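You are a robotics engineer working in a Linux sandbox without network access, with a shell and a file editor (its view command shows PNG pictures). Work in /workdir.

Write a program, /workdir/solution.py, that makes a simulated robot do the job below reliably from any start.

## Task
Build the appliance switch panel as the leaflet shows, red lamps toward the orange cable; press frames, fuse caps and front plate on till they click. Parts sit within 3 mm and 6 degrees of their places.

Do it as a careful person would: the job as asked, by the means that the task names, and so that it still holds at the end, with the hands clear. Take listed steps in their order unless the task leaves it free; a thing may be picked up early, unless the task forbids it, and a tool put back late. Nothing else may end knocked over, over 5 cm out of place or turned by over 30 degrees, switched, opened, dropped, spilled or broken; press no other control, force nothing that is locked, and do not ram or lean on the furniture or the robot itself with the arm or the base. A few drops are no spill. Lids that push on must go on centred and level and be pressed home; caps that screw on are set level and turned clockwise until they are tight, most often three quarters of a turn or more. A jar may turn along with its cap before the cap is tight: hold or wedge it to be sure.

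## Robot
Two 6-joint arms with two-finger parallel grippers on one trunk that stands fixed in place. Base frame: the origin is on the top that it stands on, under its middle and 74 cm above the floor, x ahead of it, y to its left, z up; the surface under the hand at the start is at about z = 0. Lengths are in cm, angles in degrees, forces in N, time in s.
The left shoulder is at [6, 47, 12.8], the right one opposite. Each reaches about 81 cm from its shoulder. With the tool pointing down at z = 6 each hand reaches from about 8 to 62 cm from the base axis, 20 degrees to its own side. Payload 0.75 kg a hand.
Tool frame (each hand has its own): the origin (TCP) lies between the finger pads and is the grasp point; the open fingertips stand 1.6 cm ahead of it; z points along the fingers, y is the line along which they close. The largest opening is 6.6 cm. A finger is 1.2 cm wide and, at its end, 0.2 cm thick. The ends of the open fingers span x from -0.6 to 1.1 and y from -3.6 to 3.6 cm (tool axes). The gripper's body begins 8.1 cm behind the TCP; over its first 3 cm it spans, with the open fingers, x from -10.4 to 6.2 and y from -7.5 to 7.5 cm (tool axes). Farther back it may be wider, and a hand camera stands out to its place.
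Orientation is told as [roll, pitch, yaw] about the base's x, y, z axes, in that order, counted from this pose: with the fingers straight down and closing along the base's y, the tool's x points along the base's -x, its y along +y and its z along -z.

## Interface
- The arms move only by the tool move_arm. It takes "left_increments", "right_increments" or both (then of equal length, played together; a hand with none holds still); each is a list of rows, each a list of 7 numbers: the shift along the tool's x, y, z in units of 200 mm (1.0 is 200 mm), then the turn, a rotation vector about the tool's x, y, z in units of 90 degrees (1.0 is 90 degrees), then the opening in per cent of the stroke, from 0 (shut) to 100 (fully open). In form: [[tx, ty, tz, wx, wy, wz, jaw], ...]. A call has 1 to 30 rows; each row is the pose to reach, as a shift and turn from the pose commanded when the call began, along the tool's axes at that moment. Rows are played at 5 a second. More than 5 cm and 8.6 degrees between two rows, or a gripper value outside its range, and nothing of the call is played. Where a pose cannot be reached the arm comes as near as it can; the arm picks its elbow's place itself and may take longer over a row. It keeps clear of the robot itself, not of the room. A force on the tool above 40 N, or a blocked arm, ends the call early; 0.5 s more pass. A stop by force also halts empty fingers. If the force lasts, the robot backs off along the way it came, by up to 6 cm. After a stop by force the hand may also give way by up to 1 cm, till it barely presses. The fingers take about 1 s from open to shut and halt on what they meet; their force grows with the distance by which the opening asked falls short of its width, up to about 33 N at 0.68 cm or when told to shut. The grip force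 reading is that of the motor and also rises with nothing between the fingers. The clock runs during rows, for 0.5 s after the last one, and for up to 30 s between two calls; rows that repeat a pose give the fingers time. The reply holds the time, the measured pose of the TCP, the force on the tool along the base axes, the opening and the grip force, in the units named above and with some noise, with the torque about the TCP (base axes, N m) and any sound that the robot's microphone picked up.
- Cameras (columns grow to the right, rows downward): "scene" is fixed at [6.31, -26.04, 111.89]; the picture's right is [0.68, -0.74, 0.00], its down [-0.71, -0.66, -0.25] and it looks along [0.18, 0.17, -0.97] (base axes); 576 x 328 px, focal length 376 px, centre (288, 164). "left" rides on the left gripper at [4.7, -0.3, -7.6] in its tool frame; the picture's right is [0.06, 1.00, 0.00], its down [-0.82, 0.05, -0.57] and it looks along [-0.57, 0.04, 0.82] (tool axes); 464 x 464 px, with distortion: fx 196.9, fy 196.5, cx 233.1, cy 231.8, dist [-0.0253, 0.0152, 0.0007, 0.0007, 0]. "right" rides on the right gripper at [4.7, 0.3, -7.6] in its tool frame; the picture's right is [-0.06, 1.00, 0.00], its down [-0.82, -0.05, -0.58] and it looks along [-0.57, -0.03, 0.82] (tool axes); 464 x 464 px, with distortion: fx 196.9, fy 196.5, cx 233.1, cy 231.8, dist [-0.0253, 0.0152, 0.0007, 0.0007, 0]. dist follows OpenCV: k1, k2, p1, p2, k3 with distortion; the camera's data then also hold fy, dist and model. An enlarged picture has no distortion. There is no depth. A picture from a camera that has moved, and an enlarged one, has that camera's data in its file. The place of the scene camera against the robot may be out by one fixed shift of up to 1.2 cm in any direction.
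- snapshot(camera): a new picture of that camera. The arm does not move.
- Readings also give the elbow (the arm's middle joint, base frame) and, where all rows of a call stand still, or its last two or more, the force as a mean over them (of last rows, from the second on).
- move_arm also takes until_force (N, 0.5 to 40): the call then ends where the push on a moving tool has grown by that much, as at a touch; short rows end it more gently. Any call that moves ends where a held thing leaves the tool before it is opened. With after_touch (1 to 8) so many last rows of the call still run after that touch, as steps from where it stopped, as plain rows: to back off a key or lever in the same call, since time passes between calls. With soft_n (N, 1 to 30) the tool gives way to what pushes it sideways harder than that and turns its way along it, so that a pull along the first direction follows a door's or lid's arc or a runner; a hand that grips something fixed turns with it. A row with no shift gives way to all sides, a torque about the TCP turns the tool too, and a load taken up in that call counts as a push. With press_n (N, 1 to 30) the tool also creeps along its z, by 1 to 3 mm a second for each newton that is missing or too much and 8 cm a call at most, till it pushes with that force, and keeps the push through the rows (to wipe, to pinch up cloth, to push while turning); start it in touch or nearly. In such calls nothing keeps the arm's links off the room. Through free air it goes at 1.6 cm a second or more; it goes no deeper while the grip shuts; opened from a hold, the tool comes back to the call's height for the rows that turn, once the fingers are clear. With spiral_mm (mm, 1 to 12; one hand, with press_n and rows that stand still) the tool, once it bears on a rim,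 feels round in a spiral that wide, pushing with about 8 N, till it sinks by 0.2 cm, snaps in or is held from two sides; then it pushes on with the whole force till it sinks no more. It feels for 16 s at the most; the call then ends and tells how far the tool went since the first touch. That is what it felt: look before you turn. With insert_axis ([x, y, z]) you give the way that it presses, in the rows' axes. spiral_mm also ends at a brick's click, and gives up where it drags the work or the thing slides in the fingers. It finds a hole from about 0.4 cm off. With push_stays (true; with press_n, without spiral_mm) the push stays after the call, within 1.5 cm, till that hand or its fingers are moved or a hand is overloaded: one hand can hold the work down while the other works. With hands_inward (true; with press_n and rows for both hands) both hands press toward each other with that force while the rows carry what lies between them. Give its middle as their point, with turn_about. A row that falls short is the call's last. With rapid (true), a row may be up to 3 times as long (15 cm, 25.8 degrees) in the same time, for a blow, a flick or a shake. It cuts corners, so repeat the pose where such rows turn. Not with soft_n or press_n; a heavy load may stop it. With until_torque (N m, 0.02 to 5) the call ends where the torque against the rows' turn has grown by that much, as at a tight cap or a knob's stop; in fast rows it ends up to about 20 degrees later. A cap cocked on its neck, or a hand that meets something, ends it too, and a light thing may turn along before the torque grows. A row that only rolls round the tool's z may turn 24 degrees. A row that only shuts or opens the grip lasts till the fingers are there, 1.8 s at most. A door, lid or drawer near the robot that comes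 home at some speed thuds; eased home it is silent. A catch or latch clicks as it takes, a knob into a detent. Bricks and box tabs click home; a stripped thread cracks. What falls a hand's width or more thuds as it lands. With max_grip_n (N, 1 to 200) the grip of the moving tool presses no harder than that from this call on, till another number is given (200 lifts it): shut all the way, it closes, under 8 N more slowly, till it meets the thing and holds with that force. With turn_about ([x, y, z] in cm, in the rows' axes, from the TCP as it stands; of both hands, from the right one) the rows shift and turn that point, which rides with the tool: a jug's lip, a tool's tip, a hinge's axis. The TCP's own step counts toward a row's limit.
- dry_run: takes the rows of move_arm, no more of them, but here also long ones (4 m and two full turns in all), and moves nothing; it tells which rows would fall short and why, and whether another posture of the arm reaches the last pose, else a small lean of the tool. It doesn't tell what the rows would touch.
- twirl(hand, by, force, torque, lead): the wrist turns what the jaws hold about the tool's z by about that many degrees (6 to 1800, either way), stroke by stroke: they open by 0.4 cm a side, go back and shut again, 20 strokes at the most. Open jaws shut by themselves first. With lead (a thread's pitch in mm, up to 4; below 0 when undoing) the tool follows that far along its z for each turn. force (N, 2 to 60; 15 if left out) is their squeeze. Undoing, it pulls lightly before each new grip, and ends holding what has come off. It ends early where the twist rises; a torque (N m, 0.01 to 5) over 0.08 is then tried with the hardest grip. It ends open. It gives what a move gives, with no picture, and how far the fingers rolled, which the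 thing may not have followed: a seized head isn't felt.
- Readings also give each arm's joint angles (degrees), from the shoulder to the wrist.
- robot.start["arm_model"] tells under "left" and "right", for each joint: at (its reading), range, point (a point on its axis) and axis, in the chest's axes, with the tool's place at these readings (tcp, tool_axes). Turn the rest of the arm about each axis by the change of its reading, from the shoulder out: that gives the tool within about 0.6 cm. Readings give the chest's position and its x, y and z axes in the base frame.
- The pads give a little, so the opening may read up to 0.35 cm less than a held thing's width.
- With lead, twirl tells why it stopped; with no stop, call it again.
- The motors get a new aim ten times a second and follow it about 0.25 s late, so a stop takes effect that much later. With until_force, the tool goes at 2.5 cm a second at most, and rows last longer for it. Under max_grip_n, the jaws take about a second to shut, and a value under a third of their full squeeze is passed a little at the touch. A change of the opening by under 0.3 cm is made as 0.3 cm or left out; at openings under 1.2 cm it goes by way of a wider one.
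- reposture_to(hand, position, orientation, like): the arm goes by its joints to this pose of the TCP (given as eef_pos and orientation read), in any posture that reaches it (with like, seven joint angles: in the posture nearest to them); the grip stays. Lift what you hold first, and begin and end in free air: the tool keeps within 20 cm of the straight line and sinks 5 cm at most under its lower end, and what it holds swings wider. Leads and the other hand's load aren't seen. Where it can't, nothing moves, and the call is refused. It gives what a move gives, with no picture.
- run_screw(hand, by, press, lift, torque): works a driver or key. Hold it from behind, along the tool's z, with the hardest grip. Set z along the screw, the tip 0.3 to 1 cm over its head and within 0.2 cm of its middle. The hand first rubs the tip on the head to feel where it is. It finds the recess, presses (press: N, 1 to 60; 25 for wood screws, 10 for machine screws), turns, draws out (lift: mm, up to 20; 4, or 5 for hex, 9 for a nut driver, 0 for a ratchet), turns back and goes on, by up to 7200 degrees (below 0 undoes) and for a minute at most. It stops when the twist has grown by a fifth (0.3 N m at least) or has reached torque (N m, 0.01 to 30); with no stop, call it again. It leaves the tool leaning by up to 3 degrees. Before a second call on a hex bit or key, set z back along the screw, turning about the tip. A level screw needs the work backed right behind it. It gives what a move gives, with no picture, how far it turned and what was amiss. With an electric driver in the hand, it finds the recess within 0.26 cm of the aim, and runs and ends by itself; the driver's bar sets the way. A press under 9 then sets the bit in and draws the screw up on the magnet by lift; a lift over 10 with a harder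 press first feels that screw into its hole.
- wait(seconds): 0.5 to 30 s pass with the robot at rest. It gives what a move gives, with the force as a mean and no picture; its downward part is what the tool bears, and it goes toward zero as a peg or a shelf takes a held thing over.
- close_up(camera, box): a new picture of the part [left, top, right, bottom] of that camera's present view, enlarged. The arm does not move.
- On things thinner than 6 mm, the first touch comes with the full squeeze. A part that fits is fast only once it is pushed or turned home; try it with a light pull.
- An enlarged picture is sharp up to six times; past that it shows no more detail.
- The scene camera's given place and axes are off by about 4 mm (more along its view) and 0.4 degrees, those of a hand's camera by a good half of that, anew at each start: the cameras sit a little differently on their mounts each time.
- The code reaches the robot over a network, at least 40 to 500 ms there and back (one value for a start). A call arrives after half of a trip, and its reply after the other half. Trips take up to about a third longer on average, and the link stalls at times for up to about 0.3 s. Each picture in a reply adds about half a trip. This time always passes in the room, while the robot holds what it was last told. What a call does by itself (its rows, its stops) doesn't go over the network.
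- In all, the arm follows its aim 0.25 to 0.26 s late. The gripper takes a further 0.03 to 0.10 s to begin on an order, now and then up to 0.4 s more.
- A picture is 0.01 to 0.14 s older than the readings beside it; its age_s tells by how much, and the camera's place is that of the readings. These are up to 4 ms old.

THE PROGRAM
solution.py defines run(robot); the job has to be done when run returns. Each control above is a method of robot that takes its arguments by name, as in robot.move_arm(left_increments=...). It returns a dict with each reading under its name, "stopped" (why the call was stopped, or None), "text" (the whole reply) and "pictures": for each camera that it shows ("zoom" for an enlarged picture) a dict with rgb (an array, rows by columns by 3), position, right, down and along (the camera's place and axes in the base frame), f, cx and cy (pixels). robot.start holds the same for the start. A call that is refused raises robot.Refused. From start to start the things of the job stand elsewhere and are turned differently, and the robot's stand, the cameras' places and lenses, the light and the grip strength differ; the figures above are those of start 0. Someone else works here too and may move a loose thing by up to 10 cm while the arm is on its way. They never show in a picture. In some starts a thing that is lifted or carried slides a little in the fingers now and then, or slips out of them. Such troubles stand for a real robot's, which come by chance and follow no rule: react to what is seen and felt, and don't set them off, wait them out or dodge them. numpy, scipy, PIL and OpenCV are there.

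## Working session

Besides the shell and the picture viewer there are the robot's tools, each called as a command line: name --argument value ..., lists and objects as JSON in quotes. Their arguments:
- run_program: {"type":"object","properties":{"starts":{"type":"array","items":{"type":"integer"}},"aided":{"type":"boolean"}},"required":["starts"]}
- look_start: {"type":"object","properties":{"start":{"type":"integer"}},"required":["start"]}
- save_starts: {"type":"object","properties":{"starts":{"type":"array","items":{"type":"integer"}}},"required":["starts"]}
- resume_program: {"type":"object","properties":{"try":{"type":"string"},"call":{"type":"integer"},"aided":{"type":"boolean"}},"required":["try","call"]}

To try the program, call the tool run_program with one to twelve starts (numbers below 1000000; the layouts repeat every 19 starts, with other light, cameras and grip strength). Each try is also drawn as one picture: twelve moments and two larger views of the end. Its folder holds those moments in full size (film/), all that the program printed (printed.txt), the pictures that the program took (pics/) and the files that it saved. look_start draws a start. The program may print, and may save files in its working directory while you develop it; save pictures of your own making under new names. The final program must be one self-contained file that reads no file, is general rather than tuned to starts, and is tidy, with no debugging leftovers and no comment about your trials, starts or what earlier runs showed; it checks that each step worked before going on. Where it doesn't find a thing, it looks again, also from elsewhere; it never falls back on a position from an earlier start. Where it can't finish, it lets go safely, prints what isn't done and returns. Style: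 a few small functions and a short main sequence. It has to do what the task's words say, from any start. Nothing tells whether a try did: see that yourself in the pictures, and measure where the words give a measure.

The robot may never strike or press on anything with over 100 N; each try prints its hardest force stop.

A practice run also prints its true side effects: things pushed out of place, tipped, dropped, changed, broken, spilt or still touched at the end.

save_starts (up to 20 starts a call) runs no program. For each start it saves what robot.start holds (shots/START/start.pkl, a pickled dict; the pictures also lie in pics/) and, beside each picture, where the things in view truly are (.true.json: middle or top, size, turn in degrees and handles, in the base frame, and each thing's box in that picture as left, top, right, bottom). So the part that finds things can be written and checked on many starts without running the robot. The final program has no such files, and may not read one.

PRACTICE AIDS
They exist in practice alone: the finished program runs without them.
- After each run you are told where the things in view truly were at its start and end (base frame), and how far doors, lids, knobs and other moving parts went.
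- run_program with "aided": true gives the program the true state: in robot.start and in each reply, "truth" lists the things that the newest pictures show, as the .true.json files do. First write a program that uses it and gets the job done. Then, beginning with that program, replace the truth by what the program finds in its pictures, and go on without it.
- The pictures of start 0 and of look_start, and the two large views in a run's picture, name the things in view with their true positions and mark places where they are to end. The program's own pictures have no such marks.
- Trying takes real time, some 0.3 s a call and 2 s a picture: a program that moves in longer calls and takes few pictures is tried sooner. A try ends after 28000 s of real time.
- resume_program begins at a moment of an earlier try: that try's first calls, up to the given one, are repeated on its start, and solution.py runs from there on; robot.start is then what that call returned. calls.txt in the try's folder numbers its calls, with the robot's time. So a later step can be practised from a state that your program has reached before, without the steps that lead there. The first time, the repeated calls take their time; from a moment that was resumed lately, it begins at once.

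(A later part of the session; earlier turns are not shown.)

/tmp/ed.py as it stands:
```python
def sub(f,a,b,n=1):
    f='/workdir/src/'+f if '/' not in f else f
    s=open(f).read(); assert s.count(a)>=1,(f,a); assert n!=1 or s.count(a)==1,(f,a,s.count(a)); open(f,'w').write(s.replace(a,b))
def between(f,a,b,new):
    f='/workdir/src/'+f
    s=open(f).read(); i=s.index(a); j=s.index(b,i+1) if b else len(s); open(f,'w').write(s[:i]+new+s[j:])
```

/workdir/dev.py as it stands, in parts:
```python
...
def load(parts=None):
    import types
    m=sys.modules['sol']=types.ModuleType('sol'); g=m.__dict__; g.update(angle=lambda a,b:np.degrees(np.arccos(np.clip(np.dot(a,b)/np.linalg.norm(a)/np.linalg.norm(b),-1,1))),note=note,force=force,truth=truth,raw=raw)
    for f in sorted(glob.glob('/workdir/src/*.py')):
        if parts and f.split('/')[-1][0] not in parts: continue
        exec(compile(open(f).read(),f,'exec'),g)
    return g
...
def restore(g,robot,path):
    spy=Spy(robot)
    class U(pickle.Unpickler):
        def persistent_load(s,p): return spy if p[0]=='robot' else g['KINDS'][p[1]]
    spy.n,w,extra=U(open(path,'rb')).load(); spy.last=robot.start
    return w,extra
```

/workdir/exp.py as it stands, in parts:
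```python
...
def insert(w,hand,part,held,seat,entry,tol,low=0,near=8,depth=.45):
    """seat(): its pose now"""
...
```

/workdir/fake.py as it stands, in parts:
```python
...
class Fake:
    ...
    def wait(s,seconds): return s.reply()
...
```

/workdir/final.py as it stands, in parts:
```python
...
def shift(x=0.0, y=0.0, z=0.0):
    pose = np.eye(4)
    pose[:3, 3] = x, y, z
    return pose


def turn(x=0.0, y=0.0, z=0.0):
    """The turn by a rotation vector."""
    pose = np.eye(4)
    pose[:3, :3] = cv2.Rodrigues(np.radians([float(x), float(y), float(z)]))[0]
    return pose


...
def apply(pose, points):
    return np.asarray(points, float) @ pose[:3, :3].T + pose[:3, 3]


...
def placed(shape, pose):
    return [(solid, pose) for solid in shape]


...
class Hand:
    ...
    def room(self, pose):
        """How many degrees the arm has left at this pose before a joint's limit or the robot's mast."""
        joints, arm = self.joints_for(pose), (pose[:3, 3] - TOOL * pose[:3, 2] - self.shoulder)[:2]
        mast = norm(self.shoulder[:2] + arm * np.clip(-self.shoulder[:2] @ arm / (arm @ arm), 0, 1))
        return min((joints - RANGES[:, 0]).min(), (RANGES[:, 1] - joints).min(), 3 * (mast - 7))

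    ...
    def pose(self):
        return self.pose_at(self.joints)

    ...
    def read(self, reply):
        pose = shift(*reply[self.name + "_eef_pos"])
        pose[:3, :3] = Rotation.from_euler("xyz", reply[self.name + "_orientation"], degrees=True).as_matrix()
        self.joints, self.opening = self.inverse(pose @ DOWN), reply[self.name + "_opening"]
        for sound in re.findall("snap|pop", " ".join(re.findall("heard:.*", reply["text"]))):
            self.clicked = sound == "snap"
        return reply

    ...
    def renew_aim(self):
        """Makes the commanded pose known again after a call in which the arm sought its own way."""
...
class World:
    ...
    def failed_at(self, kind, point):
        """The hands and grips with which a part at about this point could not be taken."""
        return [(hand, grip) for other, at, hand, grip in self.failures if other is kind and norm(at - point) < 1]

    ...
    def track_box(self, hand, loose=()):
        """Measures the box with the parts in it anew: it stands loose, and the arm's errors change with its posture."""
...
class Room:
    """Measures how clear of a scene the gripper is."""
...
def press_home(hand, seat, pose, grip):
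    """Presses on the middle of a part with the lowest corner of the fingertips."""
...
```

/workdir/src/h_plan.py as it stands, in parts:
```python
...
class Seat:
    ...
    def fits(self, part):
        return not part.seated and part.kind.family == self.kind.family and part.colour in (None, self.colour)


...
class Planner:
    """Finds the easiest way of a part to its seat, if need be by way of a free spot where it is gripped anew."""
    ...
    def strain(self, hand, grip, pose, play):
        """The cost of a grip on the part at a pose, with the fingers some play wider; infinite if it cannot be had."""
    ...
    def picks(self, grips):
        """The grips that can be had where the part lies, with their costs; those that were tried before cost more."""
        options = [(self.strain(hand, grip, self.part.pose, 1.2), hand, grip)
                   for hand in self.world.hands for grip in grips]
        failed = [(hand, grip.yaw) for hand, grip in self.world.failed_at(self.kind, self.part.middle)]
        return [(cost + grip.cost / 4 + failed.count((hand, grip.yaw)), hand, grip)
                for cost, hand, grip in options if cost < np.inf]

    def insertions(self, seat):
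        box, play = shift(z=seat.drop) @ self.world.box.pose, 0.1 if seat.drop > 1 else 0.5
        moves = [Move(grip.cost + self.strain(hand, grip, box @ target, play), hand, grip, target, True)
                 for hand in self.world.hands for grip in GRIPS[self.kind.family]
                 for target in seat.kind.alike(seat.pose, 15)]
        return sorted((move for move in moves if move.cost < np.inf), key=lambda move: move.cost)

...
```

run_program --starts '[74,78]'

```text
start 74: the program ran to its end; ended at 1015 s after 719 calls; force stops 0; side effects: none; picture: runs/035_start74/film.png
truly, at the start (base frame, cm): fridge switch module middle [16.3, 11.7, 1.9], turned -144.0 degrees; fuse module middle [34.3, -24.0, 3.3], turned -86.0 degrees; cartridge fuse middle [23.0, -25.1, 2.5], turned -90.0 degrees; hood switch module middle [26.7, 28.0, 3.1], turned -35.0 degrees; fuse module middle [35.1, -33.8, 3.3], turned 11.0 degrees; cartridge fuse middle [23.0, -32.3, 2.5], turned -90.0 degrees; washer switch module middle [29.7, 14.0, 3.1], turned 11.0 degrees; fuse module middle [33.5, -48.7, 3.3], turned -87.0 degrees; cartridge fuse middle [23.0, -28.7, 2.5], turned -90.0 degrees; hob switch module middle [15.9, -2.8, 1.2], turned -55.0 degrees; fuse module middle [32.6, -42.3, 3.3], turned 44.0 degrees; cartridge fuse middle [23.0, -35.9, 2.5], turned -90.0 degrees; grid frame middle [45.5, 12.0, 2.3], turned -90.0 degrees; grid frame middle [36.7, 12.0, 2.3], turned -90.0 degrees; fuse cap middle [27.7, -24.0, 2.1], turned -90.0 degrees; fuse cap middle [27.7, -29.2, 2.1], turned -90.0 degrees
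truly, at the end (base frame, cm): fridge switch module middle [36.3, -5.2, 6.9], turned -90.0 degrees; fuse module middle [30.3, -5.2, 7.1], turned -90.0 degrees; hood switch module middle [36.4, -7.6, 6.9], turned -90.0 degrees; fuse module middle [30.3, -7.8, 7.1], turned 90.0 degrees; washer switch module middle [36.4, -10.2, 6.9], turned -90.0 degrees; fuse module middle [30.4, -12.8, 7.1], turned -90.0 degrees; hob switch module middle [36.4, -12.7, 6.9], turned -90.0 degrees; fuse module middle [30.3, -10.3, 7.1], turned 90.0 degrees; grid frame middle [30.4, -9.0, 6.9], turned -90.0 degrees; grid frame middle [36.4, -9.0, 6.9], turned -90.0 degrees; fuse cap middle [30.3, -5.2, 9.6], turned 119.0 degrees; fuse cap middle [30.3, -7.8, 9.6], turned -105.0 degrees; fuse cap middle [30.3, -10.3, 9.6], turned -104.0 degrees; fuse cap middle [30.4, -12.8, 9.6], turned -1.0 degrees; front plate middle [33.4, -9.0, 7.2], turned 90.0 degrees; switch box middle [34.4, -9.0, 4.3], turned -90.0 degrees

start 78: the program ran to its end; ended at 494 s after 309 calls; force stops 0; side effects: none; picture: runs/035_start78/film.png
truly, at the start (base frame, cm): fridge switch module middle [16.4, 15.3, 1.9], turned 75.0 degrees; fuse module middle [37.1, -22.0, 3.3], turned 102.0 degrees; cartridge fuse middle [23.0, -15.1, 2.5], turned -90.0 degrees; hood switch module middle [14.8, 33.7, 1.2], turned -147.0 degrees; fuse module middle [45.9, -21.7, 3.3], turned 72.0 degrees; cartridge fuse middle [23.0, -22.3, 2.5], turned -90.0 degrees; fuse module middle [30.6, -39.3, 3.3], turned 77.0 degrees; cartridge fuse middle [23.0, -18.7, 2.5], turned -90.0 degrees; hob switch module middle [27.5, 22.8, 3.1], turned -77.0 degrees; fuse module middle [34.7, -32.3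, 3.3], turned -171.0 degrees; cartridge fuse middle [23.0, -25.9, 2.5], turned -90.0 degrees; grid frame middle [45.5, 22.0, 2.3], turned -90.0 degrees; grid frame middle [36.7, 22.0, 2.3], turned -90.0 degrees; fuse cap middle [27.7, -14.0, 2.1], turned -90.0 degrees; fuse cap middle [27.7, -19.2, 2.1], turned -90.0 degrees; fuse cap middle [27.7, -24.4, 2.1], turned -90.0 degrees
truly, at the end (base frame, cm): fridge switch module middle [36.5, 4.9, 6.9], turned -90.0 degrees; fuse module middle [37.1, -22.0, 3.3], turned 102.0 degrees; cartridge fuse middle [23.0, -15.1, 2.5], turned -90.0 degrees; hood switch module middle [14.8, 33.7, 1.2], turned -147.0 degrees; fuse module middle [45.9, -21.7, 3.3], turned 72.0 degrees; cartridge fuse middle [23.0, -22.3, 2.5], turned -90.0 degrees; washer switch module middle [26.9, 36.7, 3.1], turned -77.0 degrees; fuse module middle [30.6, -39.3, 3.3], turned 77.0 degrees; cartridge fuse middle [23.0, -18.7, 2.5], turned -90.0 degrees; hob switch module middle [27.5, 22.8, 3.1], turned -77.0 degrees; fuse module middle [34.7, -32.3, 3.3], turned -171.0 degrees; cartridge fuse middle [23.0, -25.9, 2.5], turned -90.0 degrees; grid frame middle [30.5, 1.0, 6.9], turned -90.0 degrees; grid frame middle [36.5, 1.0, 6.9], turned 90.0 degrees; fuse cap middle [27.7, -14.0, 2.1], turned -90.0 degrees; fuse cap middle [27.7, -19.2, 2.1], turned -90.0 degrees
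```

```bash
cd /workdir && cat > solution.py <<'E'
def run(robot):
    print(robot.start["text"][:900])
E
grep -n "^PLAN\|MISHAP\|reach\|^miss\|STUCK" runs/035_start78/log.txt | cut -c1-190 | head -70
```

```text
60:missing []
62:PLAN frame at x 3, y 0 in the box [36.59 21.67  2.49] left 6 5.7 1.14 True [3. 0. 0.]
86:PLAN frame at x -3, y 0 in the box [45.41 21.54  2.46] left 0 0.79 2.66 True [-3.  0.  0.]
111:PLAN blue switch at x 3, y 3.81 in the box [16.35 15.21  2.08] left 0 3.17 0.88 True [ 3.    3.81 -1.55]
127:PLAN green switch at x 3, y 1.27 in the box [14.81 33.53  1.33] left -42 3.17 6.87 False [24.  16.   1.2]
130:  [187] move_arm  270.2 | left hand out of reach, approached as far as the arm can: row 2 (row 2: the arm would meet the robot's body; short by 0.3 cm and 1.0 degrees)
131:MISHAP the arm was stopped on its way
132:PLAN green switch at x 3, y 1.27 in the box [14.83 33.46  1.34] left 36 3.17 6.76 True [ 3.    1.27 -1.55]
135:  [196] move_arm  286.9 | left hand out of reach, approached as far as the arm can: row 1 (row 1: the arm would meet the robot's body; short by 0.6 cm and 0.0 degrees)
136:MISHAP the arm was stopped on its way
137:PLAN green switch at x 3, y 1.27 in the box [14.87 33.5   1.35] left 36 3.17 7.77 True [ 3.    1.27 -1.55]
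140:  [204] move_arm  298.7 | left hand out of reach, approached as far as the arm can: row 1 (row 1: the arm would meet the robot's body; short by 0.5 cm and 0.0 degrees)
141:MISHAP the arm was stopped on its way
142:PLAN green switch at x 3, y 1.27 in the box [14.87 33.49  1.34] left -42 3.17 7.85 False [24.  16.   1.2]
145:  [213] move_arm  315.4 | left hand out of reach, approached as far as the arm can: row 1 (row 1: the arm would meet the robot's body; short by 0.4 cm and 0.0 degrees)
146:MISHAP the arm was stopped on its way
147:PLAN green switch at x 3, y 1.27 in the box [14.84 33.46  1.36] left 36 3.17 8.75 True [ 3.    1.27 -1.55]
150:  [222] move_arm  332.1 | left hand out of reach, approached as far as the arm can: row 1 (row 1: the arm would meet the robot's body; short by 0.5 cm and 0.0 degrees)
151:MISHAP the arm was stopped on its way
152:PLAN green switch at x 3, y 1.27 in the box [14.87 33.49  1.35] left -42 3.17 8.85 False [24.  16.   1.2]
155:  [231] move_arm  348.9 | left hand out of reach, approached as far as the arm can: row 1 (row 1: the arm would meet the robot's body; short by 0.4 cm and 0.0 degrees)
156:MISHAP the arm was stopped on its way
157:PLAN green switch at x 3, y 1.27 in the box [14.82 33.47  1.34] left 36 3.17 9.79 True [ 3.    1.27 -1.55]
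160:  [241] move_arm  366.9 | left hand out of reach, approached as far as the arm can: row 2 (row 2: the arm would meet the robot's body; short by 0.4 cm and 1.0 degrees)
161:MISHAP the arm was stopped on its way
162:PLAN green switch at x 3, y 1.27 in the box [14.84 33.5   1.36] left -42 3.17 9.83 False [24.  16.   1.2]
165:  [250] move_arm  383.4 | left hand out of reach, approached as far as the arm can: row 1 (row 1: the arm would meet the robot's body; short by 0.4 cm and 0.0 degrees)
166:MISHAP the arm was stopped on its way
167:PLAN green switch at x 3, y 1.27 in the box [14.83 33.46  1.33] left 36 3.17 10.76 True [ 3.    1.27 -1.55]
170:  [259] move_arm  400.1 | left hand out of reach, approached as far as the arm can: row 2 (row 2: the arm would meet the robot's body; short by 0.4 cm and 0.0 degrees)
171:MISHAP the arm was stopped on its way
172:PLAN green switch at x 3, y 1.27 in the box [14.87 33.47  1.36] left -42 3.17 10.82 False [24.  16.   1.2]
175:  [268] move_arm  416.6 | left hand out of reach, approached as far as the arm can: row 1 (row 1: the arm would meet the robot's body; short by 0.4 cm and 0.0 degrees)
176:MISHAP the arm was stopped on its way
177:PLAN green switch at x 3, y 1.27 in the box [14.84 33.44  1.35] left 36 3.17 11.72 True [ 3.    1.27 -1.55]
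180:  [277] move_arm  433.2 | left hand out of reach, approached as far as the arm can: row 1 (row 1: the arm would meet the robot's body; short by 0.5 cm and 0.0 degrees)
181:MISHAP the arm was stopped on its way
182:PLAN green switch at x 3, y 1.27 in the box [14.86 33.46  1.35] left -42 3.17 11.84 False [24.  16.   1.2]
185:  [286] move_arm  450.0 | left hand out of reach, approached as far as the arm can: row 2 (row 2: the arm would meet the robot's body; short by 0.4 cm and 0.0 degrees)
186:MISHAP the arm was stopped on its way
187:PLAN green switch at x 3, y 1.27 in the box [14.84 33.44  1.36] left 36 3.17 12.72 True [ 3.    1.27 -1.55]
190:  [295] move_arm  466.4 | left hand out of reach, approached as far as the arm can: row 1 (row 1: the arm would meet the robot's body; short by 0.5 cm and 0.0 degrees)
191:MISHAP the arm was stopped on its way
192:PLAN green switch at x 3, y 1.27 in the box [14.88 33.48  1.37] left -42 3.17 12.82 False [24.  16.   1.2]
195:  [304] move_arm  483.1 | left hand out of reach, approached as far as the arm can: row 2 (row 2: the arm would meet the robot's body; short by 0.4 cm and 0.0 degrees)
196:MISHAP the arm was stopped on its way
197:STUCK green switch at x 3, y 1.27 in the box it failed too often
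```

resume_program --try "034_start74" --call 615

```text
start 74: the program ran to its end; ended at 896 s after 0 calls; force stops 0; side effects: gs cap3 is still touched; picture: runs/036_start74/film.png
truly, at the start (base frame, cm): fridge switch module middle [16.3, 11.7, 1.9], turned -144.0 degrees; fuse module middle [34.3, -24.0, 3.3], turned -86.0 degrees; cartridge fuse middle [23.0, -25.1, 2.5], turned -90.0 degrees; hood switch module middle [26.7, 28.0, 3.1], turned -35.0 degrees; fuse module middle [35.1, -33.8, 3.3], turned 11.0 degrees; cartridge fuse middle [23.0, -32.3, 2.5], turned -90.0 degrees; washer switch module middle [29.7, 14.0, 3.1], turned 11.0 degrees; fuse module middle [33.5, -48.7, 3.3], turned -87.0 degrees; cartridge fuse middle [23.0, -28.7, 2.5], turned -90.0 degrees; hob switch module middle [15.9, -2.8, 1.2], turned -55.0 degrees; fuse module middle [32.6, -42.3, 3.3], turned 44.0 degrees; cartridge fuse middle [23.0, -35.9, 2.5], turned -90.0 degrees; grid frame middle [45.5, 12.0, 2.3], turned -90.0 degrees; grid frame middle [36.7, 12.0, 2.3], turned -90.0 degrees; fuse cap middle [27.7, -24.0, 2.1], turned -90.0 degrees; fuse cap middle [27.7, -29.2, 2.1], turned -90.0 degrees
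truly, at the end (base frame, cm): fridge switch module middle [36.6, -5.5, 6.9], turned -90.0 degrees; fuse module middle [30.6, -5.6, 7.1], turned -90.0 degrees; hood switch module middle [36.6, -8.1, 6.9], turned -90.0 degrees; fuse module middle [30.6, -8.2, 7.1], turned 90.0 degrees; washer switch module middle [36.6, -10.7, 6.9], turned -90.0 degrees; fuse module middle [30.6, -13.3, 7.1], turned -90.0 degrees; fuse module middle [30.6, -10.7, 7.0], turned 90.0 degrees; cartridge fuse middle [30.6, -13.3, 8.8], turned -174.0 degrees; grid frame middle [30.6, -9.4, 6.9], turned -90.0 degrees; grid frame middle [36.6, -9.4, 6.9], turned -90.0 degrees; fuse cap middle [30.6, -5.6, 9.6], turned 92.0 degrees; fuse cap middle [30.6, -8.2, 9.6], turned -148.0 degrees; fuse cap middle [30.6, -10.8, 9.7], turned -90.0 degrees; front plate middle [45.5, -42.5, 3.9], turned -90.0 degrees; switch box middle [34.6, -9.4, 4.3], turned -90.0 degrees; switch kit board middle [35.5, -9.0, 2.1], turned -90.0 degrees
time: 896.2
left_eef_pos: [27.79, 42.13, 25.27]
left_orientation: [1.1, -1.7, 1.9]
left_contact_force: [-0.5, 0.8, -0.4]
left_wrist_torque: [-0.02, -0.02, -0.01]
left_opening: 4.39
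left_grasp_force: 0.0
left_joint angles: [13.9, -26.4, 0.0, 110.9, -1.5, 94.3, 15.7]
left_elbow: [-1.79, 48.89, 42.28]
right_eef_pos: [30.78, -11.25, 10.65]
right_orientation: [-1.2, 0.5, -58.7]
right_contact_force: [1.9, 1.4, 12.4]
right_wrist_torque: [-0.07, 0.14, -0.02]
right_opening: 1.5
right_grasp_force: 33.0
right_joint angles: [54.9, 18.4, 0.0, 88.7, 1.0, 73.8, 113.3]
right_elbow: [14.71, -34.7, 39.4]
right joints allow a turn about the tool's z of: [60.0, -280.0]
chest position: [0.0, 0.01, 12.79]
chest axes: [[1.0, 0.0, 0.0001], [0.0, 1.0, 0.0], [-0.0001, 0.0, 1.0]]
```

```bash
cd /workdir && cat > solution.py <<'E'
def run(robot):
    print([l for l in robot.start["text"].split("\n") if not l.startswith(("left","chest"))])
E
grep -h -o "heard:[^/]*" runs/03[0-5]_*/log.txt | sort | uniq -c | sort -rn | head; grep -B3 -h "heard" runs/03[0-5]_*/log.txt | grep -v "press" | grep -B2 -A1 heard | grep -A1 "^peck\|^over" | head -40
```

```text
    162 heard: snap
      9 heard: snap 
over [ 0.02 -0.    1.56 -0.53 -0.03 -0.09] [ 4.6 10.8  1.6]
peck [0.03 0.12 0.82] [-0.5 -2.8  0.8]
  [567] move_arm  1021.9 | heard: snap
```

resume_program --try "034_start74" --call 614

```text
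start 74: the program ran to its end; ended at 895 s after 0 calls; force stops 0; side effects: gs cap3 is still touched; picture: runs/037_start74/film.png
truly, at the start (base frame, cm): fridge switch module middle [16.3, 11.7, 1.9], turned -144.0 degrees; fuse module middle [34.3, -24.0, 3.3], turned -86.0 degrees; cartridge fuse middle [23.0, -25.1, 2.5], turned -90.0 degrees; hood switch module middle [26.7, 28.0, 3.1], turned -35.0 degrees; fuse module middle [35.1, -33.8, 3.3], turned 11.0 degrees; cartridge fuse middle [23.0, -32.3, 2.5], turned -90.0 degrees; washer switch module middle [29.7, 14.0, 3.1], turned 11.0 degrees; fuse module middle [33.5, -48.7, 3.3], turned -87.0 degrees; cartridge fuse middle [23.0, -28.7, 2.5], turned -90.0 degrees; hob switch module middle [15.9, -2.8, 1.2], turned -55.0 degrees; fuse module middle [32.6, -42.3, 3.3], turned 44.0 degrees; cartridge fuse middle [23.0, -35.9, 2.5], turned -90.0 degrees; grid frame middle [45.5, 12.0, 2.3], turned -90.0 degrees; grid frame middle [36.7, 12.0, 2.3], turned -90.0 degrees; fuse cap middle [27.7, -24.0, 2.1], turned -90.0 degrees; fuse cap middle [27.7, -29.2, 2.1], turned -90.0 degrees
truly, at the end (base frame, cm): fridge switch module middle [36.6, -5.5, 6.9], turned -90.0 degrees; fuse module middle [30.6, -5.6, 7.1], turned -90.0 degrees; hood switch module middle [36.6, -8.1, 6.9], turned -90.0 degrees; fuse module middle [30.6, -8.2, 7.1], turned 90.0 degrees; washer switch module middle [36.6, -10.7, 6.9], turned -90.0 degrees; fuse module middle [30.6, -13.2, 7.1], turned -90.0 degrees; fuse module middle [30.6, -10.7, 7.1], turned 90.0 degrees; cartridge fuse middle [30.7, -13.2, 8.8], turned -174.0 degrees; grid frame middle [30.6, -9.4, 6.9], turned -90.0 degrees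; grid frame middle [36.6, -9.4, 6.9], turned -90.0 degrees; fuse cap middle [30.6, -5.6, 9.6], turned 92.0 degrees; fuse cap middle [30.6, -8.2, 9.6], turned -148.0 degrees; fuse cap middle [30.6, -10.7, 10.4], turned -90.0 degrees; front plate middle [45.5, -42.5, 3.9], turned -90.0 degrees; switch box middle [34.6, -9.4, 4.3], turned -90.0 degrees; switch kit board middle [35.5, -9.0, 2.1], turned -90.0 degrees
['time: 895.0', 'right_eef_pos: [30.79, -11.16, 11.45]', 'right_orientation: [-2.1, 0.9, -58.1]', 'right_contact_force: [0.9, 0.7, 2.0]', 'right_wrist_torque: [-0.13, 0.06, 0.01]', 'right_opening: 1.5', 'right_grasp_force: 33.0', 'right_joint angles: [54.6, 18.5, 0.0, 86.8, 1.7, 76.2, 112.2]', 'right_elbow: [14.81, -34.6, 39.4]', "right joints allow a turn about the tool's z of: [60.0, -280.0]"]
```

resume_program --try "034_start74" --call 615

```text
start 74: the program ran to its end; ended at 896 s after 0 calls; force stops 0; side effects: gs cap3 is still touched; picture: runs/038_start74/film.png
truly, at the start (base frame, cm): fridge switch module middle [16.3, 11.7, 1.9], turned -144.0 degrees; fuse module middle [34.3, -24.0, 3.3], turned -86.0 degrees; cartridge fuse middle [23.0, -25.1, 2.5], turned -90.0 degrees; hood switch module middle [26.7, 28.0, 3.1], turned -35.0 degrees; fuse module middle [35.1, -33.8, 3.3], turned 11.0 degrees; cartridge fuse middle [23.0, -32.3, 2.5], turned -90.0 degrees; washer switch module middle [29.7, 14.0, 3.1], turned 11.0 degrees; fuse module middle [33.5, -48.7, 3.3], turned -87.0 degrees; cartridge fuse middle [23.0, -28.7, 2.5], turned -90.0 degrees; hob switch module middle [15.9, -2.8, 1.2], turned -55.0 degrees; fuse module middle [32.6, -42.3, 3.3], turned 44.0 degrees; cartridge fuse middle [23.0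, -35.9, 2.5], turned -90.0 degrees; grid frame middle [45.5, 12.0, 2.3], turned -90.0 degrees; grid frame middle [36.7, 12.0, 2.3], turned -90.0 degrees; fuse cap middle [27.7, -24.0, 2.1], turned -90.0 degrees; fuse cap middle [27.7, -29.2, 2.1], turned -90.0 degrees
truly, at the end (base frame, cm): fridge switch module middle [36.6, -5.5, 6.9], turned -90.0 degrees; fuse module middle [30.6, -5.6, 7.1], turned -90.0 degrees; hood switch module middle [36.6, -8.1, 6.9], turned -90.0 degrees; fuse module middle [30.6, -8.2, 7.1], turned 90.0 degrees; washer switch module middle [36.6, -10.7, 6.9], turned -90.0 degrees; fuse module middle [30.6, -13.3, 7.1], turned -90.0 degrees; fuse module middle [30.6, -10.7, 7.0], turned 90.0 degrees; cartridge fuse middle [30.6, -13.3, 8.8], turned -174.0 degrees; grid frame middle [30.6, -9.4, 6.9], turned -90.0 degrees; grid frame middle [36.6, -9.4, 6.9], turned -90.0 degrees; fuse cap middle [30.6, -5.6, 9.6], turned 92.0 degrees; fuse cap middle [30.6, -8.2, 9.6], turned -148.0 degrees; fuse cap middle [30.6, -10.8, 9.7], turned -90.0 degrees; front plate middle [45.5, -42.5, 3.9], turned -90.0 degrees; switch box middle [34.6, -9.4, 4.3], turned -90.0 degrees; switch kit board middle [35.5, -9.0, 2.1], turned -90.0 degrees
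['time: 896.2', 'right_eef_pos: [30.78, -11.25, 10.65]', 'right_orientation: [-1.2, 0.5, -58.7]', 'right_contact_force: [1.9, 1.4, 12.4]', 'right_wrist_torque: [-0.07, 0.14, -0.02]', 'right_opening: 1.5', 'right_grasp_force: 33.0', 'right_joint angles: [54.9, 18.4, 0.0, 88.7, 1.0, 73.8, 113.3]', 'right_elbow: [14.71, -34.7, 39.4]', "right joints allow a turn about the tool's z of: [60.0, -280.0]"]
```

```bash
cd /workdir && for f in runs/03[0-5]_*/log.txt; do awk -v f=$f '/^PLAN/{p=$2" "$4" "$6} /heard: snap/{ if (prev !~ /press|touch/) print f, p, prev, "|", $0} {prev=$0}' $f; done | cut -c1-200; echo; for f in runs/03[0-5]_*/log.txt; do awk -v f=$f '/^PLAN/{p=$2; n=0} /press /{n=$2} /^click True/{print p, n}' $f; done | sort -k1,1 -k2,2n | uniq -c | awk '{printf "%s:%s×%s ", $2,$3,$1}'
```

```text
runs/030_start58/log.txt cap x y peck [0.03 0.12 0.82] [-0.5 -2.8  0.8] |   [567] move_arm  1021.9 | heard: snap

cap:6×5 cap:9×32 cap:12×16 cap:15×27 cap:18×11 cap:21×2 cap:24×1 cap:39×1 frame:12×3 frame:15×13 frame:18×24 frame:21×11 frame:24×1 plate:15×2 plate:18×9 plate:21×10 plate:24×2 
```

resume_program --try "034_start74" --call 617

```text
start 74: the program ran to its end; ended at 900 s after 0 calls; force stops 0; side effects: none; picture: runs/039_start74/film.png
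truly, at the start (base frame, cm): fridge switch module middle [16.3, 11.7, 1.9], turned -144.0 degrees; fuse module middle [34.3, -24.0, 3.3], turned -86.0 degrees; cartridge fuse middle [23.0, -25.1, 2.5], turned -90.0 degrees; hood switch module middle [26.7, 28.0, 3.1], turned -35.0 degrees; fuse module middle [35.1, -33.8, 3.3], turned 11.0 degrees; cartridge fuse middle [23.0, -32.3, 2.5], turned -90.0 degrees; washer switch module middle [29.7, 14.0, 3.1], turned 11.0 degrees; fuse module middle [33.5, -48.7, 3.3], turned -87.0 degrees; cartridge fuse middle [23.0, -28.7, 2.5], turned -90.0 degrees; hob switch module middle [15.9, -2.8, 1.2], turned -55.0 degrees; fuse module middle [32.6, -42.3, 3.3], turned 44.0 degrees; cartridge fuse middle [23.0, -35.9, 2.5], turned -90.0 degrees; grid frame middle [45.5, 12.0, 2.3], turned -90.0 degrees; grid frame middle [36.7, 12.0, 2.3], turned -90.0 degrees; fuse cap middle [27.7, -24.0, 2.1], turned -90.0 degrees; fuse cap middle [27.7, -29.2, 2.1], turned -90.0 degrees
truly, at the end (base frame, cm): fridge switch module middle [36.6, -5.5, 6.9], turned -90.0 degrees; fuse module middle [30.6, -5.6, 7.1], turned -90.0 degrees; hood switch module middle [36.6, -8.1, 6.9], turned -90.0 degrees; fuse module middle [30.6, -8.2, 7.1], turned 90.0 degrees; washer switch module middle [36.6, -10.7, 6.9], turned -90.0 degrees; fuse module middle [30.6, -13.3, 7.1], turned -90.0 degrees; hob switch module middle [36.6, -13.2, 6.9], turned -90.0 degrees; fuse module middle [30.6, -10.7, 7.1], turned 90.0 degrees; cartridge fuse middle [30.6, -13.3, 8.8], turned -174.0 degrees; grid frame middle [30.6, -9.4, 6.9], turned -90.0 degrees; grid frame middle [36.6, -9.4, 6.9], turned -90.0 degrees; fuse cap middle [30.6, -5.6,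 9.6], turned 92.0 degrees; fuse cap middle [30.6, -8.2, 9.6], turned -148.0 degrees; fuse cap middle [30.6, -10.7, 9.7], turned -90.0 degrees; front plate middle [45.5, -42.5, 3.9], turned -90.0 degrees; switch box middle [34.6, -9.4, 4.3], turned -90.0 degrees
['time: 899.5', 'right_eef_pos: [30.77, -11.22, 10.67]', 'right_orientation: [-1.1, 0.6, -58.7]', 'right_contact_force: [0.5, 0.4, -0.6]', 'right_mean force: [-0.01, 0.13, -0.08]', 'right_wrist_torque: [0.03, -0.04, 0.02]', 'right_opening: 2.28', 'right_grasp_force: 0.0', 'right_joint angles: [54.9, 18.3, 0.0, 88.6, 1.0, 73.8, 113.3]', 'right_elbow: [14.71, -34.69, 39.42]', "right joints allow a turn about the tool's z of: [60.0, -280.0]", 'heard: snap']
```

```bash
cd /workdir && cat > solution.py <<'E'
import sys; sys.path.insert(0,'/workdir')
from dev import *
g=load(); globals().update({k:v for k,v in g.items() if k[0]!='_'})
def run(robot):
    w,first=restore(g,robot,'/workdir/runs/035_start74/s17.pkl')
    for h in w.hands:
        h.read(h.robot.wait(seconds=0.5)); h.aim=h.joints+h.bias; h.jaw=h.opening
    h=w.hands[1]; h.renew_aim()
    def caps(): return [(t.get('centre',t.get('middle')),t.get('tilt')) for t in h.robot.truth or [] if 'cap' in t['name']]
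    w.track_box(h); w.track_box(h); print(caps())
    h.clicked=False
    class G: yaw=-60+180; tilt=0
    seat=LEAFLET[16]; pose=w.box.pose@seat.pose
    best=max(range(0,360,15),key=lambda y:h.room(pose@turn(z=y)@DOWN))
    G.yaw=best
    press_home(h,seat,pose,G)
    print('clicked',h.clicked); w.track_box(h); print(caps())
E
```

```text
(no output)
```

resume_program --try "034_start74" --call 621 --aided true

```text
start 74: the program ran to its end; ended at 931 s after 25 calls; force stops 1, the hardest at 40 N; side effects: none; picture: runs/040_start74/film.png
truly, at the start (base frame, cm): fridge switch module middle [16.3, 11.7, 1.9], turned -144.0 degrees; fuse module middle [34.3, -24.0, 3.3], turned -86.0 degrees; cartridge fuse middle [23.0, -25.1, 2.5], turned -90.0 degrees; hood switch module middle [26.7, 28.0, 3.1], turned -35.0 degrees; fuse module middle [35.1, -33.8, 3.3], turned 11.0 degrees; cartridge fuse middle [23.0, -32.3, 2.5], turned -90.0 degrees; washer switch module middle [29.7, 14.0, 3.1], turned 11.0 degrees; fuse module middle [33.5, -48.7, 3.3], turned -87.0 degrees; cartridge fuse middle [23.0, -28.7, 2.5], turned -90.0 degrees; hob switch module middle [15.9, -2.8, 1.2], turned -55.0 degrees; fuse module middle [32.6, -42.3, 3.3], turned 44.0 degrees; cartridge fuse middle [23.0, -35.9, 2.5], turned -90.0 degrees; grid frame middle [45.5, 12.0, 2.3], turned -90.0 degrees; grid frame middle [36.7, 12.0, 2.3], turned -90.0 degrees; fuse cap middle [27.7, -24.0, 2.1], turned -90.0 degrees; fuse cap middle [27.7, -29.2, 2.1], turned -90.0 degrees
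truly, at the end (base frame, cm): fridge switch module middle [36.6, -5.6, 6.9], turned -90.0 degrees; fuse module middle [30.6, -5.7, 7.1], turned -90.0 degrees; hood switch module middle [36.6, -8.1, 6.9], turned -90.0 degrees; fuse module middle [30.6, -8.2, 7.1], turned 90.0 degrees; washer switch module middle [36.6, -10.7, 6.9], turned -90.0 degrees; fuse module middle [30.6, -13.3, 7.1], turned -90.0 degrees; hob switch module middle [36.6, -13.2, 6.9], turned -90.0 degrees; fuse module middle [30.5, -10.8, 7.1], turned 90.0 degrees; cartridge fuse middle [30.6, -13.3, 8.8], turned -174.0 degrees; grid frame middle [30.6, -9.4, 6.9], turned -90.0 degrees; grid frame middle [36.6, -9.4, 6.9], turned -90.0 degrees; fuse cap middle [30.6, -5.7, 9.6], turned 92.0 degrees; fuse cap middle [30.6, -8.2, 9.6], turned -148.0 degrees; fuse cap middle [30.6, -10.7, 9.7], turned -90.0 degrees; front plate middle [45.5, -42.5, 3.9], turned -90.0 degrees; switch box middle [34.6, -9.4, 4.3], turned -90.0 degrees
[([30.6, -5.6, 9.6], 0), ([30.6, -8.2, 9.6], 0), ([30.6, -10.7, 9.7], 0), ([27.7, -39.6, 2.1], 0)]
clicked False
[([30.6, -5.7, 9.6], 0), ([30.6, -8.2, 9.6], 0), ([30.6, -10.7, 9.7], 0)]
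```

```bash
cd /workdir && cat > /tmp/self.py <<'E'
import sys; sys.path.insert(0,'/workdir')
from dev import *
g=load(); globals().update({k:v for k,v in g.items() if k[0]!='_'})
import re
def parse(text,name):
    pos=json.loads(re.search(name+r'_eef_pos: (\[.*?\])',text).group(1)); o=json.loads(re.search(name+r'_orientation: (\[.*?\])',text).group(1))
    j=json.loads(re.search(name+r'_joint angles: (\[.*?\])',text).group(1)); op=float(re.search(name+r'_opening: ([-\d.]+)',text).group(1))
    P=shift(*pos); P[:3,:3]=Rotation.from_euler('xyz',o,degrees=True).as_matrix()
    return P@DOWN,j,op
room=Room(placed(ON_BASE,np.eye(4)))
rows=[]
for f in sorted(glob.glob('runs/03[0-5]_*/all.txt')):
    for l in open(f):
        n,name,k,text=json.loads(l)
        if name!='move_arm': continue
        hand='left' if 'left_increments' in k else 'right'
        P,j,op=parse(text,hand)
        bad="robot's body" in text
        sh=np.array([6,47 if hand=='left' else -47])
        wrist=P[:3,3]-TOOL*P[:3,2]
        gap=room.gap(P,op)
        if bad or (np.linalg.norm(P[:2,3]-sh)<24 and P[2,3]<8):
            d=apply(P,BODY_DOTS); r=np.linalg.norm(d[:,:2]-sh,axis=1); i=r.argmin()
            rows.append((f[5:16],n,bad,hand,P[:3,3].round(1),np.round(j),round(float(gap),2),'body',round(r.min(),1),round(d[i,2],1),BODY_DOTS[i].round(1),'wrist',round(np.linalg.norm(wrist[:2]-sh),1),round(wrist[2],1)))
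last=None
for r in rows:
    key=(r[0],r[2],tuple(np.round(r[4]/2)),round(r[5][-1]/20))
    if key!=last and (r[2] or r[6]<3): print(*r)
    last=key
E
python3 /tmp/self.py | head -70
```

```text
031_start48 278 True right [15.4 16.1 15.5] [ 96.  43.   0.  60. -67.  62.  87.] 0.98 body 47.6 17.3 [  6.2  -7.5 -16. ] wrist 54.0 24.3
031_start48 282 True right [17.9 17.3  6.3] [ 93.  50.   0.  64. -76.  52. 101.] 3.31 body 48.4 7.7 [  6.2  -7.5 -16. ] wrist 54.1 14.8
033_start58 251 False left [28.6 41.6  6.8] [ 27. -21.   0. 146. -21.  48.  69.] 1.46 body 10.6 20.3 [  6.2   7.5 -16. ] wrist 19.5 25.8
033_start58 252 False left [28.9 41.5  7.7] [ 26. -22.   0. 145. -20.  48.  68.] 1.6 body 10.5 20.8 [  6.2   7.5 -16. ] wrist 19.3 26.6
033_start58 253 False left [28.6 41.7  6.7] [ 26. -21.   0. 146. -21.  48.  69.] 1.46 body 10.6 20.3 [  6.2   7.5 -16. ] wrist 19.6 25.8
033_start58 254 False left [28.9 41.4  7.5] [ 27. -22.   0. 145. -21.  48.  69.] 1.44 body 10.6 20.7 [  6.2   7.5 -16. ] wrist 19.4 26.4
033_start58 255 False left [28.6 41.7  6.8] [ 26. -21.   0. 146. -21.  48.  69.] 1.5 body 10.6 20.4 [  6.2   7.5 -16. ] wrist 19.6 25.9
033_start58 258 False left [29.2 42.   5.9] [ 25. -19.   0. 147. -22.  44.  70.] 1.59 body 10.8 19.1 [  6.2   7.5 -16. ] wrist 19.5 24.8
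033_start59 175 False left [10.1 30.4  6.1] [108.  -1.   0. 140. -27.  80. -24.] 2.32 body 10.9 16.1 [ 6.2 -7.5 -8.1] wrist 25.3 20.3
033_start59 177 False left [12.2 31.6  3.7] [104.   1.   0. 144. -31.  73. -23.] 1.12 body 9.7 13.7 [ 6.2 -7.5 -8.1] wrist 23.6 17.9
033_start59 179 False left [13.  32.   2.8] [102.   2.   0. 146. -33.  70. -22.] 0.8 body 9.4 12.8 [ 6.2 -7.5 -8.1] wrist 22.9 16.9
033_start59 182 False left [13.1 32.1  2.7] [102.   3.   0. 146. -33.  70. -22.] 0.76 body 9.3 12.7 [ 6.2 -7.5 -8.1] wrist 22.9 16.8
033_start59 185 False left [13.1 31.7  5.9] [102.  -4.   0. 144. -32.  76. -26.] 0.96 body 9.5 15.7 [ 6.2 -7.5 -8.1] wrist 23.0 20.2
033_start59 229 False left [26.6 37.8  7. ] [ 16. -19.   0. 143.  12.  53. 111.] 1.71 body 10.8 20.9 [-10.4   7.5 -16. ] wrist 20.8 26.6
033_start59 231 False left [26.7 37.4  5.5] [ 17. -17.   0. 144.  13.  49. 111.] 1.7 body 10.8 19.4 [-10.4   7.5 -16. ] wrist 20.9 25.1
033_start61 358 False left [20.6 34.8  7.1] [ 39. -25.   0. 146.   1.  58. -55.] 0.15 body 8.9 22.9 [  6.2  -7.5 -16. ] wrist 18.5 27.1
033_start61 360 False left [20.6 34.5  5.5] [ 40. -22.   0. 147.   1.  53. -55.] 0.42 body 9.2 21.3 [  6.2  -7.5 -16. ] wrist 18.8 25.5
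033_start62 208 False left [10.2 31.3  5.9] [ 70. -25.   0. 149.   4.  61.  10.] 1.53 body 10.1 14.4 [ 6.2  3.8 -8.1] wrist 17.8 25.8
033_start62 210 False left [10.2 31.3  4.5] [ 71. -22.   0. 150.   4.  56.  11.] 1.4 body 10.0 13.0 [ 6.2  3.8 -8.1] wrist 17.7 24.4
033_start62 213 False left [10.2 31.1  7.8] [ 71. -28.   0. 147.   4.  65.  11.] 1.5 body 10.1 16.1 [ 6.2  3.8 -8.1] wrist 17.6 27.7
033_start62 266 False left [22.8 30.9  5.8] [ 46. -17.   0. 143.  -3.  49.  47.] 2.96 body 12.1 20.8 [  6.2   7.5 -16. ] wrist 21.4 25.6
033_start62 267 False left [22.8 31.   5.7] [ 46. -17.   0. 143.  -3.  49.  47.] 2.95 body 12.1 20.8 [  6.2   7.5 -16. ] wrist 21.4 25.6
033_start63 182 False left [27.1 42.4  7.5] [  9. -20.   0. 141.   5.  57.  48.] 2.75 body 11.4 23.2 [  6.2   7.5 -16. ] wrist 21.0 27.4
033_start63 184 False left [27.  42.6  5.6] [  8. -17.   0. 143.   5.  53.  48.] 2.31 body 11.4 21.4 [  6.2   7.5 -16. ] wrist 21.1 25.6
033_start65 214 False left [ 9.5 28.6  6.6] [126. -12.   0. 153. -47.  70. 140.] 0.81 body 9.5 9.1 [ 4.4  7.5 -8.1] wrist 18.6 20.1
033_start65 216 True left [10.7 28.2  5.1] [122.  -8.   0. 154. -50.  66. 141.] 1.0 body 9.6 6.3 [ 6.2  7.5 -8.1] wrist 18.5 18.6
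033_start65 230 False left [10.2 28.4  5.8] [119. -13.   0. 153. -45.  65. 133.] 1.04 body 9.7 9.1 [ 4.4  7.5 -8.1] wrist 18.3 20.5
033_start65 232 False left [12.4 27.7  3.3] [112.  -8.   0. 156. -53.  56. 137.] 0.84 body 9.6 5.4 [ 6.2  7.5 -8.1] wrist 17.7 18.1
033_start65 234 False left [13.6 27.4  2.2] [108.  -6.   0. 156. -58.  52. 139.] 0.61 body 9.8 6.5 [  6.2   7.5 -11. ] wrist 17.7 17.1
033_start65 237 False left [13.6 27.   5.5] [108. -14.   0. 154. -53.  58. 130.] 1.15 body 10.1 9.5 [  6.2   7.5 -11. ] wrist 17.8 20.2
035_start78 182 False left [10.1 30.2  6.3] [108.  -1.   0. 140. -28.  80. -24.] 2.41 body 11.0 16.2 [ 6.2 -7.5 -8.1] wrist 25.3 20.5
035_start78 184 False left [12.2 31.6  3.8] [104.   2.   0. 144. -31.  73. -23.] 1.18 body 9.8 13.8 [ 6.2 -7.5 -8.1] wrist 23.7 17.9
035_start78 186 False left [13.  32.   2.7] [103.   3.   0. 146. -33.  70. -22.] 0.84 body 9.4 12.7 [ 6.2 -7.5 -8.1] wrist 22.9 16.9
035_start78 187 True left [13.  32.   2.7] [103.   3.   0. 146. -33.  69. -22.] 0.83 body 9.4 12.7 [ 6.2 -7.5 -8.1] wrist 22.9 16.9
035_start78 188 False left [13.1 31.8  5.9] [102.  -5.   0. 145. -32.  76. -26.] 0.79 body 9.4 15.7 [ 6.2 -7.5 -8.1] wrist 22.8 20.2
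035_start78 192 False left [10.1 30.6  5.9] [110.   5.   0. 138. -29.  83. 159.] 1.34 body 10.0 19.1 [-10.4   7.5  -8.1] wrist 26.5 18.3
035_start78 194 False left [12.4 31.8  3.8] [106.   6.   0. 143. -32.  76. 160.] 0.31 body 8.9 16.9 [-10.4   7.5  -8.1] wrist 24.5 16.4
035_start78 196 True left [13.1 32.1  3.4] [105.   6.   0. 144. -33.  75. 161.] 0.2 body 8.8 16.5 [-10.4   7.5  -8.1] wrist 24.0 15.9
035_start78 197 False left [13.  31.8  6.6] [105.  -1.   0. 143. -33.  81. 157.] 0.65 body 8.8 19.6 [-10.4   7.5  -8.1] wrist 24.1 19.4
035_start78 200 False left [10.2 30.4  6.1] [110.   4.   0. 138. -29.  84. 158.] 1.49 body 10.2 19.3 [-10.4   7.5  -8.1] wrist 26.5 18.5
035_start78 202 False left [12.4 31.7  3.9] [106.   6.   0. 143. -32.  76. 160.] 0.39 body 9.0 16.9 [-10.4   7.5  -8.1] wrist 24.6 16.3
035_start78 204 True left [13.1 32.1  3.2] [105.   6.   0. 144. -34.  74. 160.] 0.29 body 8.9 16.3 [-10.4   7.5  -8.1] wrist 24.0 15.8
035_start78 205 False left [13.2 31.7  6.5] [105.  -1.   0. 143. -33.  80. 157.] 0.63 body 8.9 19.3 [-10.4   7.5  -8.1] wrist 23.9 19.3
035_start78 209 False left [10.1 30.6  6.1] [108.   0.   0. 139. -27.  80. -24.] 2.45 body 11.0 16.1 [ 6.2 -7.5 -8.1] wrist 25.5 19.9
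035_start78 211 False left [12.3 31.7  3.6] [104.   2.   0. 144. -31.  73. -23.] 1.14 body 9.7 13.7 [ 6.2 -7.5 -8.1] wrist 23.6 17.7
035_start78 213 True left [13.1 32.1  2.9] [102.   2.   0. 146. -32.  70. -22.] 0.83 body 9.4 12.9 [ 6.2 -7.5 -8.1] wrist 23.0 17.0
035_start78 214 False left [13.  31.8  6.2] [102.  -5.   0. 144. -31.  77. -26.] 0.89 body 9.5 16.0 [ 6.2 -7.5 -8.1] wrist 22.9 20.5
035_start78 218 False left [10.2 30.4  6. ] [110.   5.   0. 138. -29.  83. 158.] 1.44 body 10.1 19.2 [-10.4   7.5  -8.1] wrist 26.5 18.4
035_start78 220 False left [12.4 31.7  3.9] [106.   6.   0. 143. -32.  77. 160.] 0.47 body 9.1 17.0 [-10.4   7.5  -8.1] wrist 24.6 16.4
035_start78 222 True left [13.1 32.   3.3] [105.   6.   0. 144. -34.  74. 161.] 0.23 body 8.9 16.3 [-10.4   7.5  -8.1] wrist 23.9 15.8
035_start78 223 False left [13.1 31.9  6.4] [105.  -1.   0. 143. -33.  80. 157.] 0.53 body 8.8 19.3 [-10.4   7.5  -8.1] wrist 23.8 19.1
035_start78 227 False left [10.4 30.5  6. ] [108.   0.   0. 140. -28.  80. -24.] 2.43 body 11.0 16.1 [ 6.2 -7.5 -8.1] wrist 25.4 19.9
035_start78 229 False left [12.2 31.8  3.7] [104.   2.   0. 144. -31.  73. -23.] 1.01 body 9.6 13.7 [ 6.2 -7.5 -8.1] wrist 23.5 17.8
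035_start78 231 True left [12.8 32.   3. ] [103.   3.   0. 146. -32.  71. -22.] 0.87 body 9.5 13.0 [ 6.2 -7.5 -8.1] wrist 23.1 17.1
035_start78 232 False left [12.9 31.7  6.2] [103.  -5.   0. 144. -31.  77. -26.] 0.9 body 9.5 16.1 [ 6.2 -7.5 -8.1] wrist 23.0 20.5
035_start78 236 False left [10.1 30.6  6. ] [110.   5.   0. 138. -29.  84. 159.] 1.24 body 9.9 19.1 [-10.4   7.5  -8.1] wrist 26.4 18.3
035_start78 238 False left [12.4 31.6  3.9] [106.   6.   0. 143. -32.  77. 160.] 0.54 body 9.2 17.0 [-10.4   7.5  -8.1] wrist 24.7 16.4
035_start78 240 False left [13.4 32.1  2.9] [104.   7.   0. 144. -34.  73. 161.] 0.29 body 8.9 16.0 [-10.4   7.5  -8.1] wrist 23.9 15.5
035_start78 241 True left [13.4 32.1  2.9] [104.   7.   0. 145. -34.  73. 161.] 0.29 body 8.9 16.0 [-10.4   7.5  -8.1] wrist 23.9 15.5
035_start78 242 False left [13.4 31.8  6.1] [104.  -0.   0. 143. -34.  80. 157.] 0.36 body 8.9 19.0 [-10.4   7.5  -8.1] wrist 23.8 18.9
035_start78 246 False left [10.2 30.6  6. ] [108.   0.   0. 140. -28.  80. -24.] 2.28 body 10.9 16.0 [ 6.2 -7.5 -8.1] wrist 25.3 19.9
035_start78 248 False left [12.1 31.7  3.7] [104.   2.   0. 144. -31.  73. -23.] 1.12 body 9.7 13.8 [ 6.2 -7.5 -8.1] wrist 23.7 17.8
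035_start78 250 True left [12.8 32.   3. ] [103.   2.   0. 146. -32.  70. -22.] 0.85 body 9.4 12.9 [ 6.2 -7.5 -8.1] wrist 23.1 17.0
035_start78 251 False left [12.9 31.7  6.2] [103.  -5.   0. 144. -32.  77. -26.] 0.93 body 9.5 16.0 [ 6.2 -7.5 -8.1] wrist 23.0 20.4
035_start78 255 False left [10.2 30.4  6. ] [110.   5.   0. 138. -29.  83. 159.] 1.44 body 10.1 19.1 [-10.4   7.5  -8.1] wrist 26.6 18.3
035_start78 257 False left [12.4 31.8  4. ] [106.   6.   0. 143. -32.  77. 160.] 0.43 body 9.1 17.0 [-10.4   7.5  -8.1] wrist 24.6 16.3
035_start78 259 True left [13.2 32.1  3.2] [104.   6.   0. 144. -34.  74. 161.] 0.26 body 8.9 16.2 [-10.4   7.5  -8.1] wrist 23.9 15.8
035_start78 260 False left [13.2 31.8  6.4] [104.  -1.   0. 143. -33.  80. 156.] 0.6 body 8.9 19.3 [-10.4   7.5  -8.1] wrist 23.9 19.3
035_start78 264 False left [10.3 30.5  6.1] [108.   0.   0. 140. -28.  80. -24.] 2.43 body 11.0 16.1 [ 6.2 -7.5 -8.1] wrist 25.5 20.0
035_start78 266 False left [12.3 31.7  3.7] [104.   2.   0. 144. -31.  73. -23.] 1.15 body 9.7 13.8 [ 6.2 -7.5 -8.1] wrist 23.6 17.8
```

```bash
cd /workdir && python3 - <<'E'
exec(open('/tmp/ed.py').read())
between('h_plan.py','    def picks(self, grips):','    def insertions(','''    def picks(self, grips):
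        """The grips that can be had where the part lies, with their costs. A way of gripping that has failed here
        costs more, and after two failures it is given up."""
        failed = [(hand, grip.yaw, grip.width) for hand, grip in self.world.failed_at(self.kind, self.part.middle)]
        options = [(self.strain(hand, grip, self.part.pose, 1.2), failed.count((hand, grip.yaw, grip.width)), hand, grip)
                   for hand in self.world.hands for grip in grips]
        return [(cost + grip.cost / 4 + 2 * tries, hand, grip)
                for cost, tries, hand, grip in options if cost < np.inf and tries < 2]

''')
E
cat > /tmp/pl.py <<'E'
import sys; sys.path.insert(0,'/workdir')
from dev import *
g=load(); globals().update({k:v for k,v in g.items() if k[0]!='_'})
class R: start={}; Refused=Exception
w,first=restore(g,R(),'/workdir/runs/'+sys.argv[1])
seat=LEAFLET[first]
part=[p for p in w.parts if seat.fits(p)][0]
for i in range(12):
    t=time.time(); m=Planner(w,part).best(seat)
    if not m: print('none'); break
    print(m.hand.name,m.grip.yaw,m.grip.tilt,m.grip.width,round(m.cost,1),m.final,m.target[:3,3],round(Room(placed(ON_BASE,np.eye(4))).gap(part.pose@m.grip.pose,4),2),round(time.time()-t,1))
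    w.failures.append((part.kind,part.middle,m.hand,m.grip))
E
python3 /tmp/pl.py 035_start78/s3.pkl
```

```text
left -90 -42 3.17 6.9 False [24.  16.   1.2] 0.64 1.2
left 90 36 3.17 7.0 True [ 3.    1.27 -1.55] 0.1 1.2
left -90 -42 3.17 8.9 False [24.  16.   1.2] 0.64 1.3
left 90 36 3.17 9.0 True [ 3.    1.27 -1.55] 0.1 1.0
none
```

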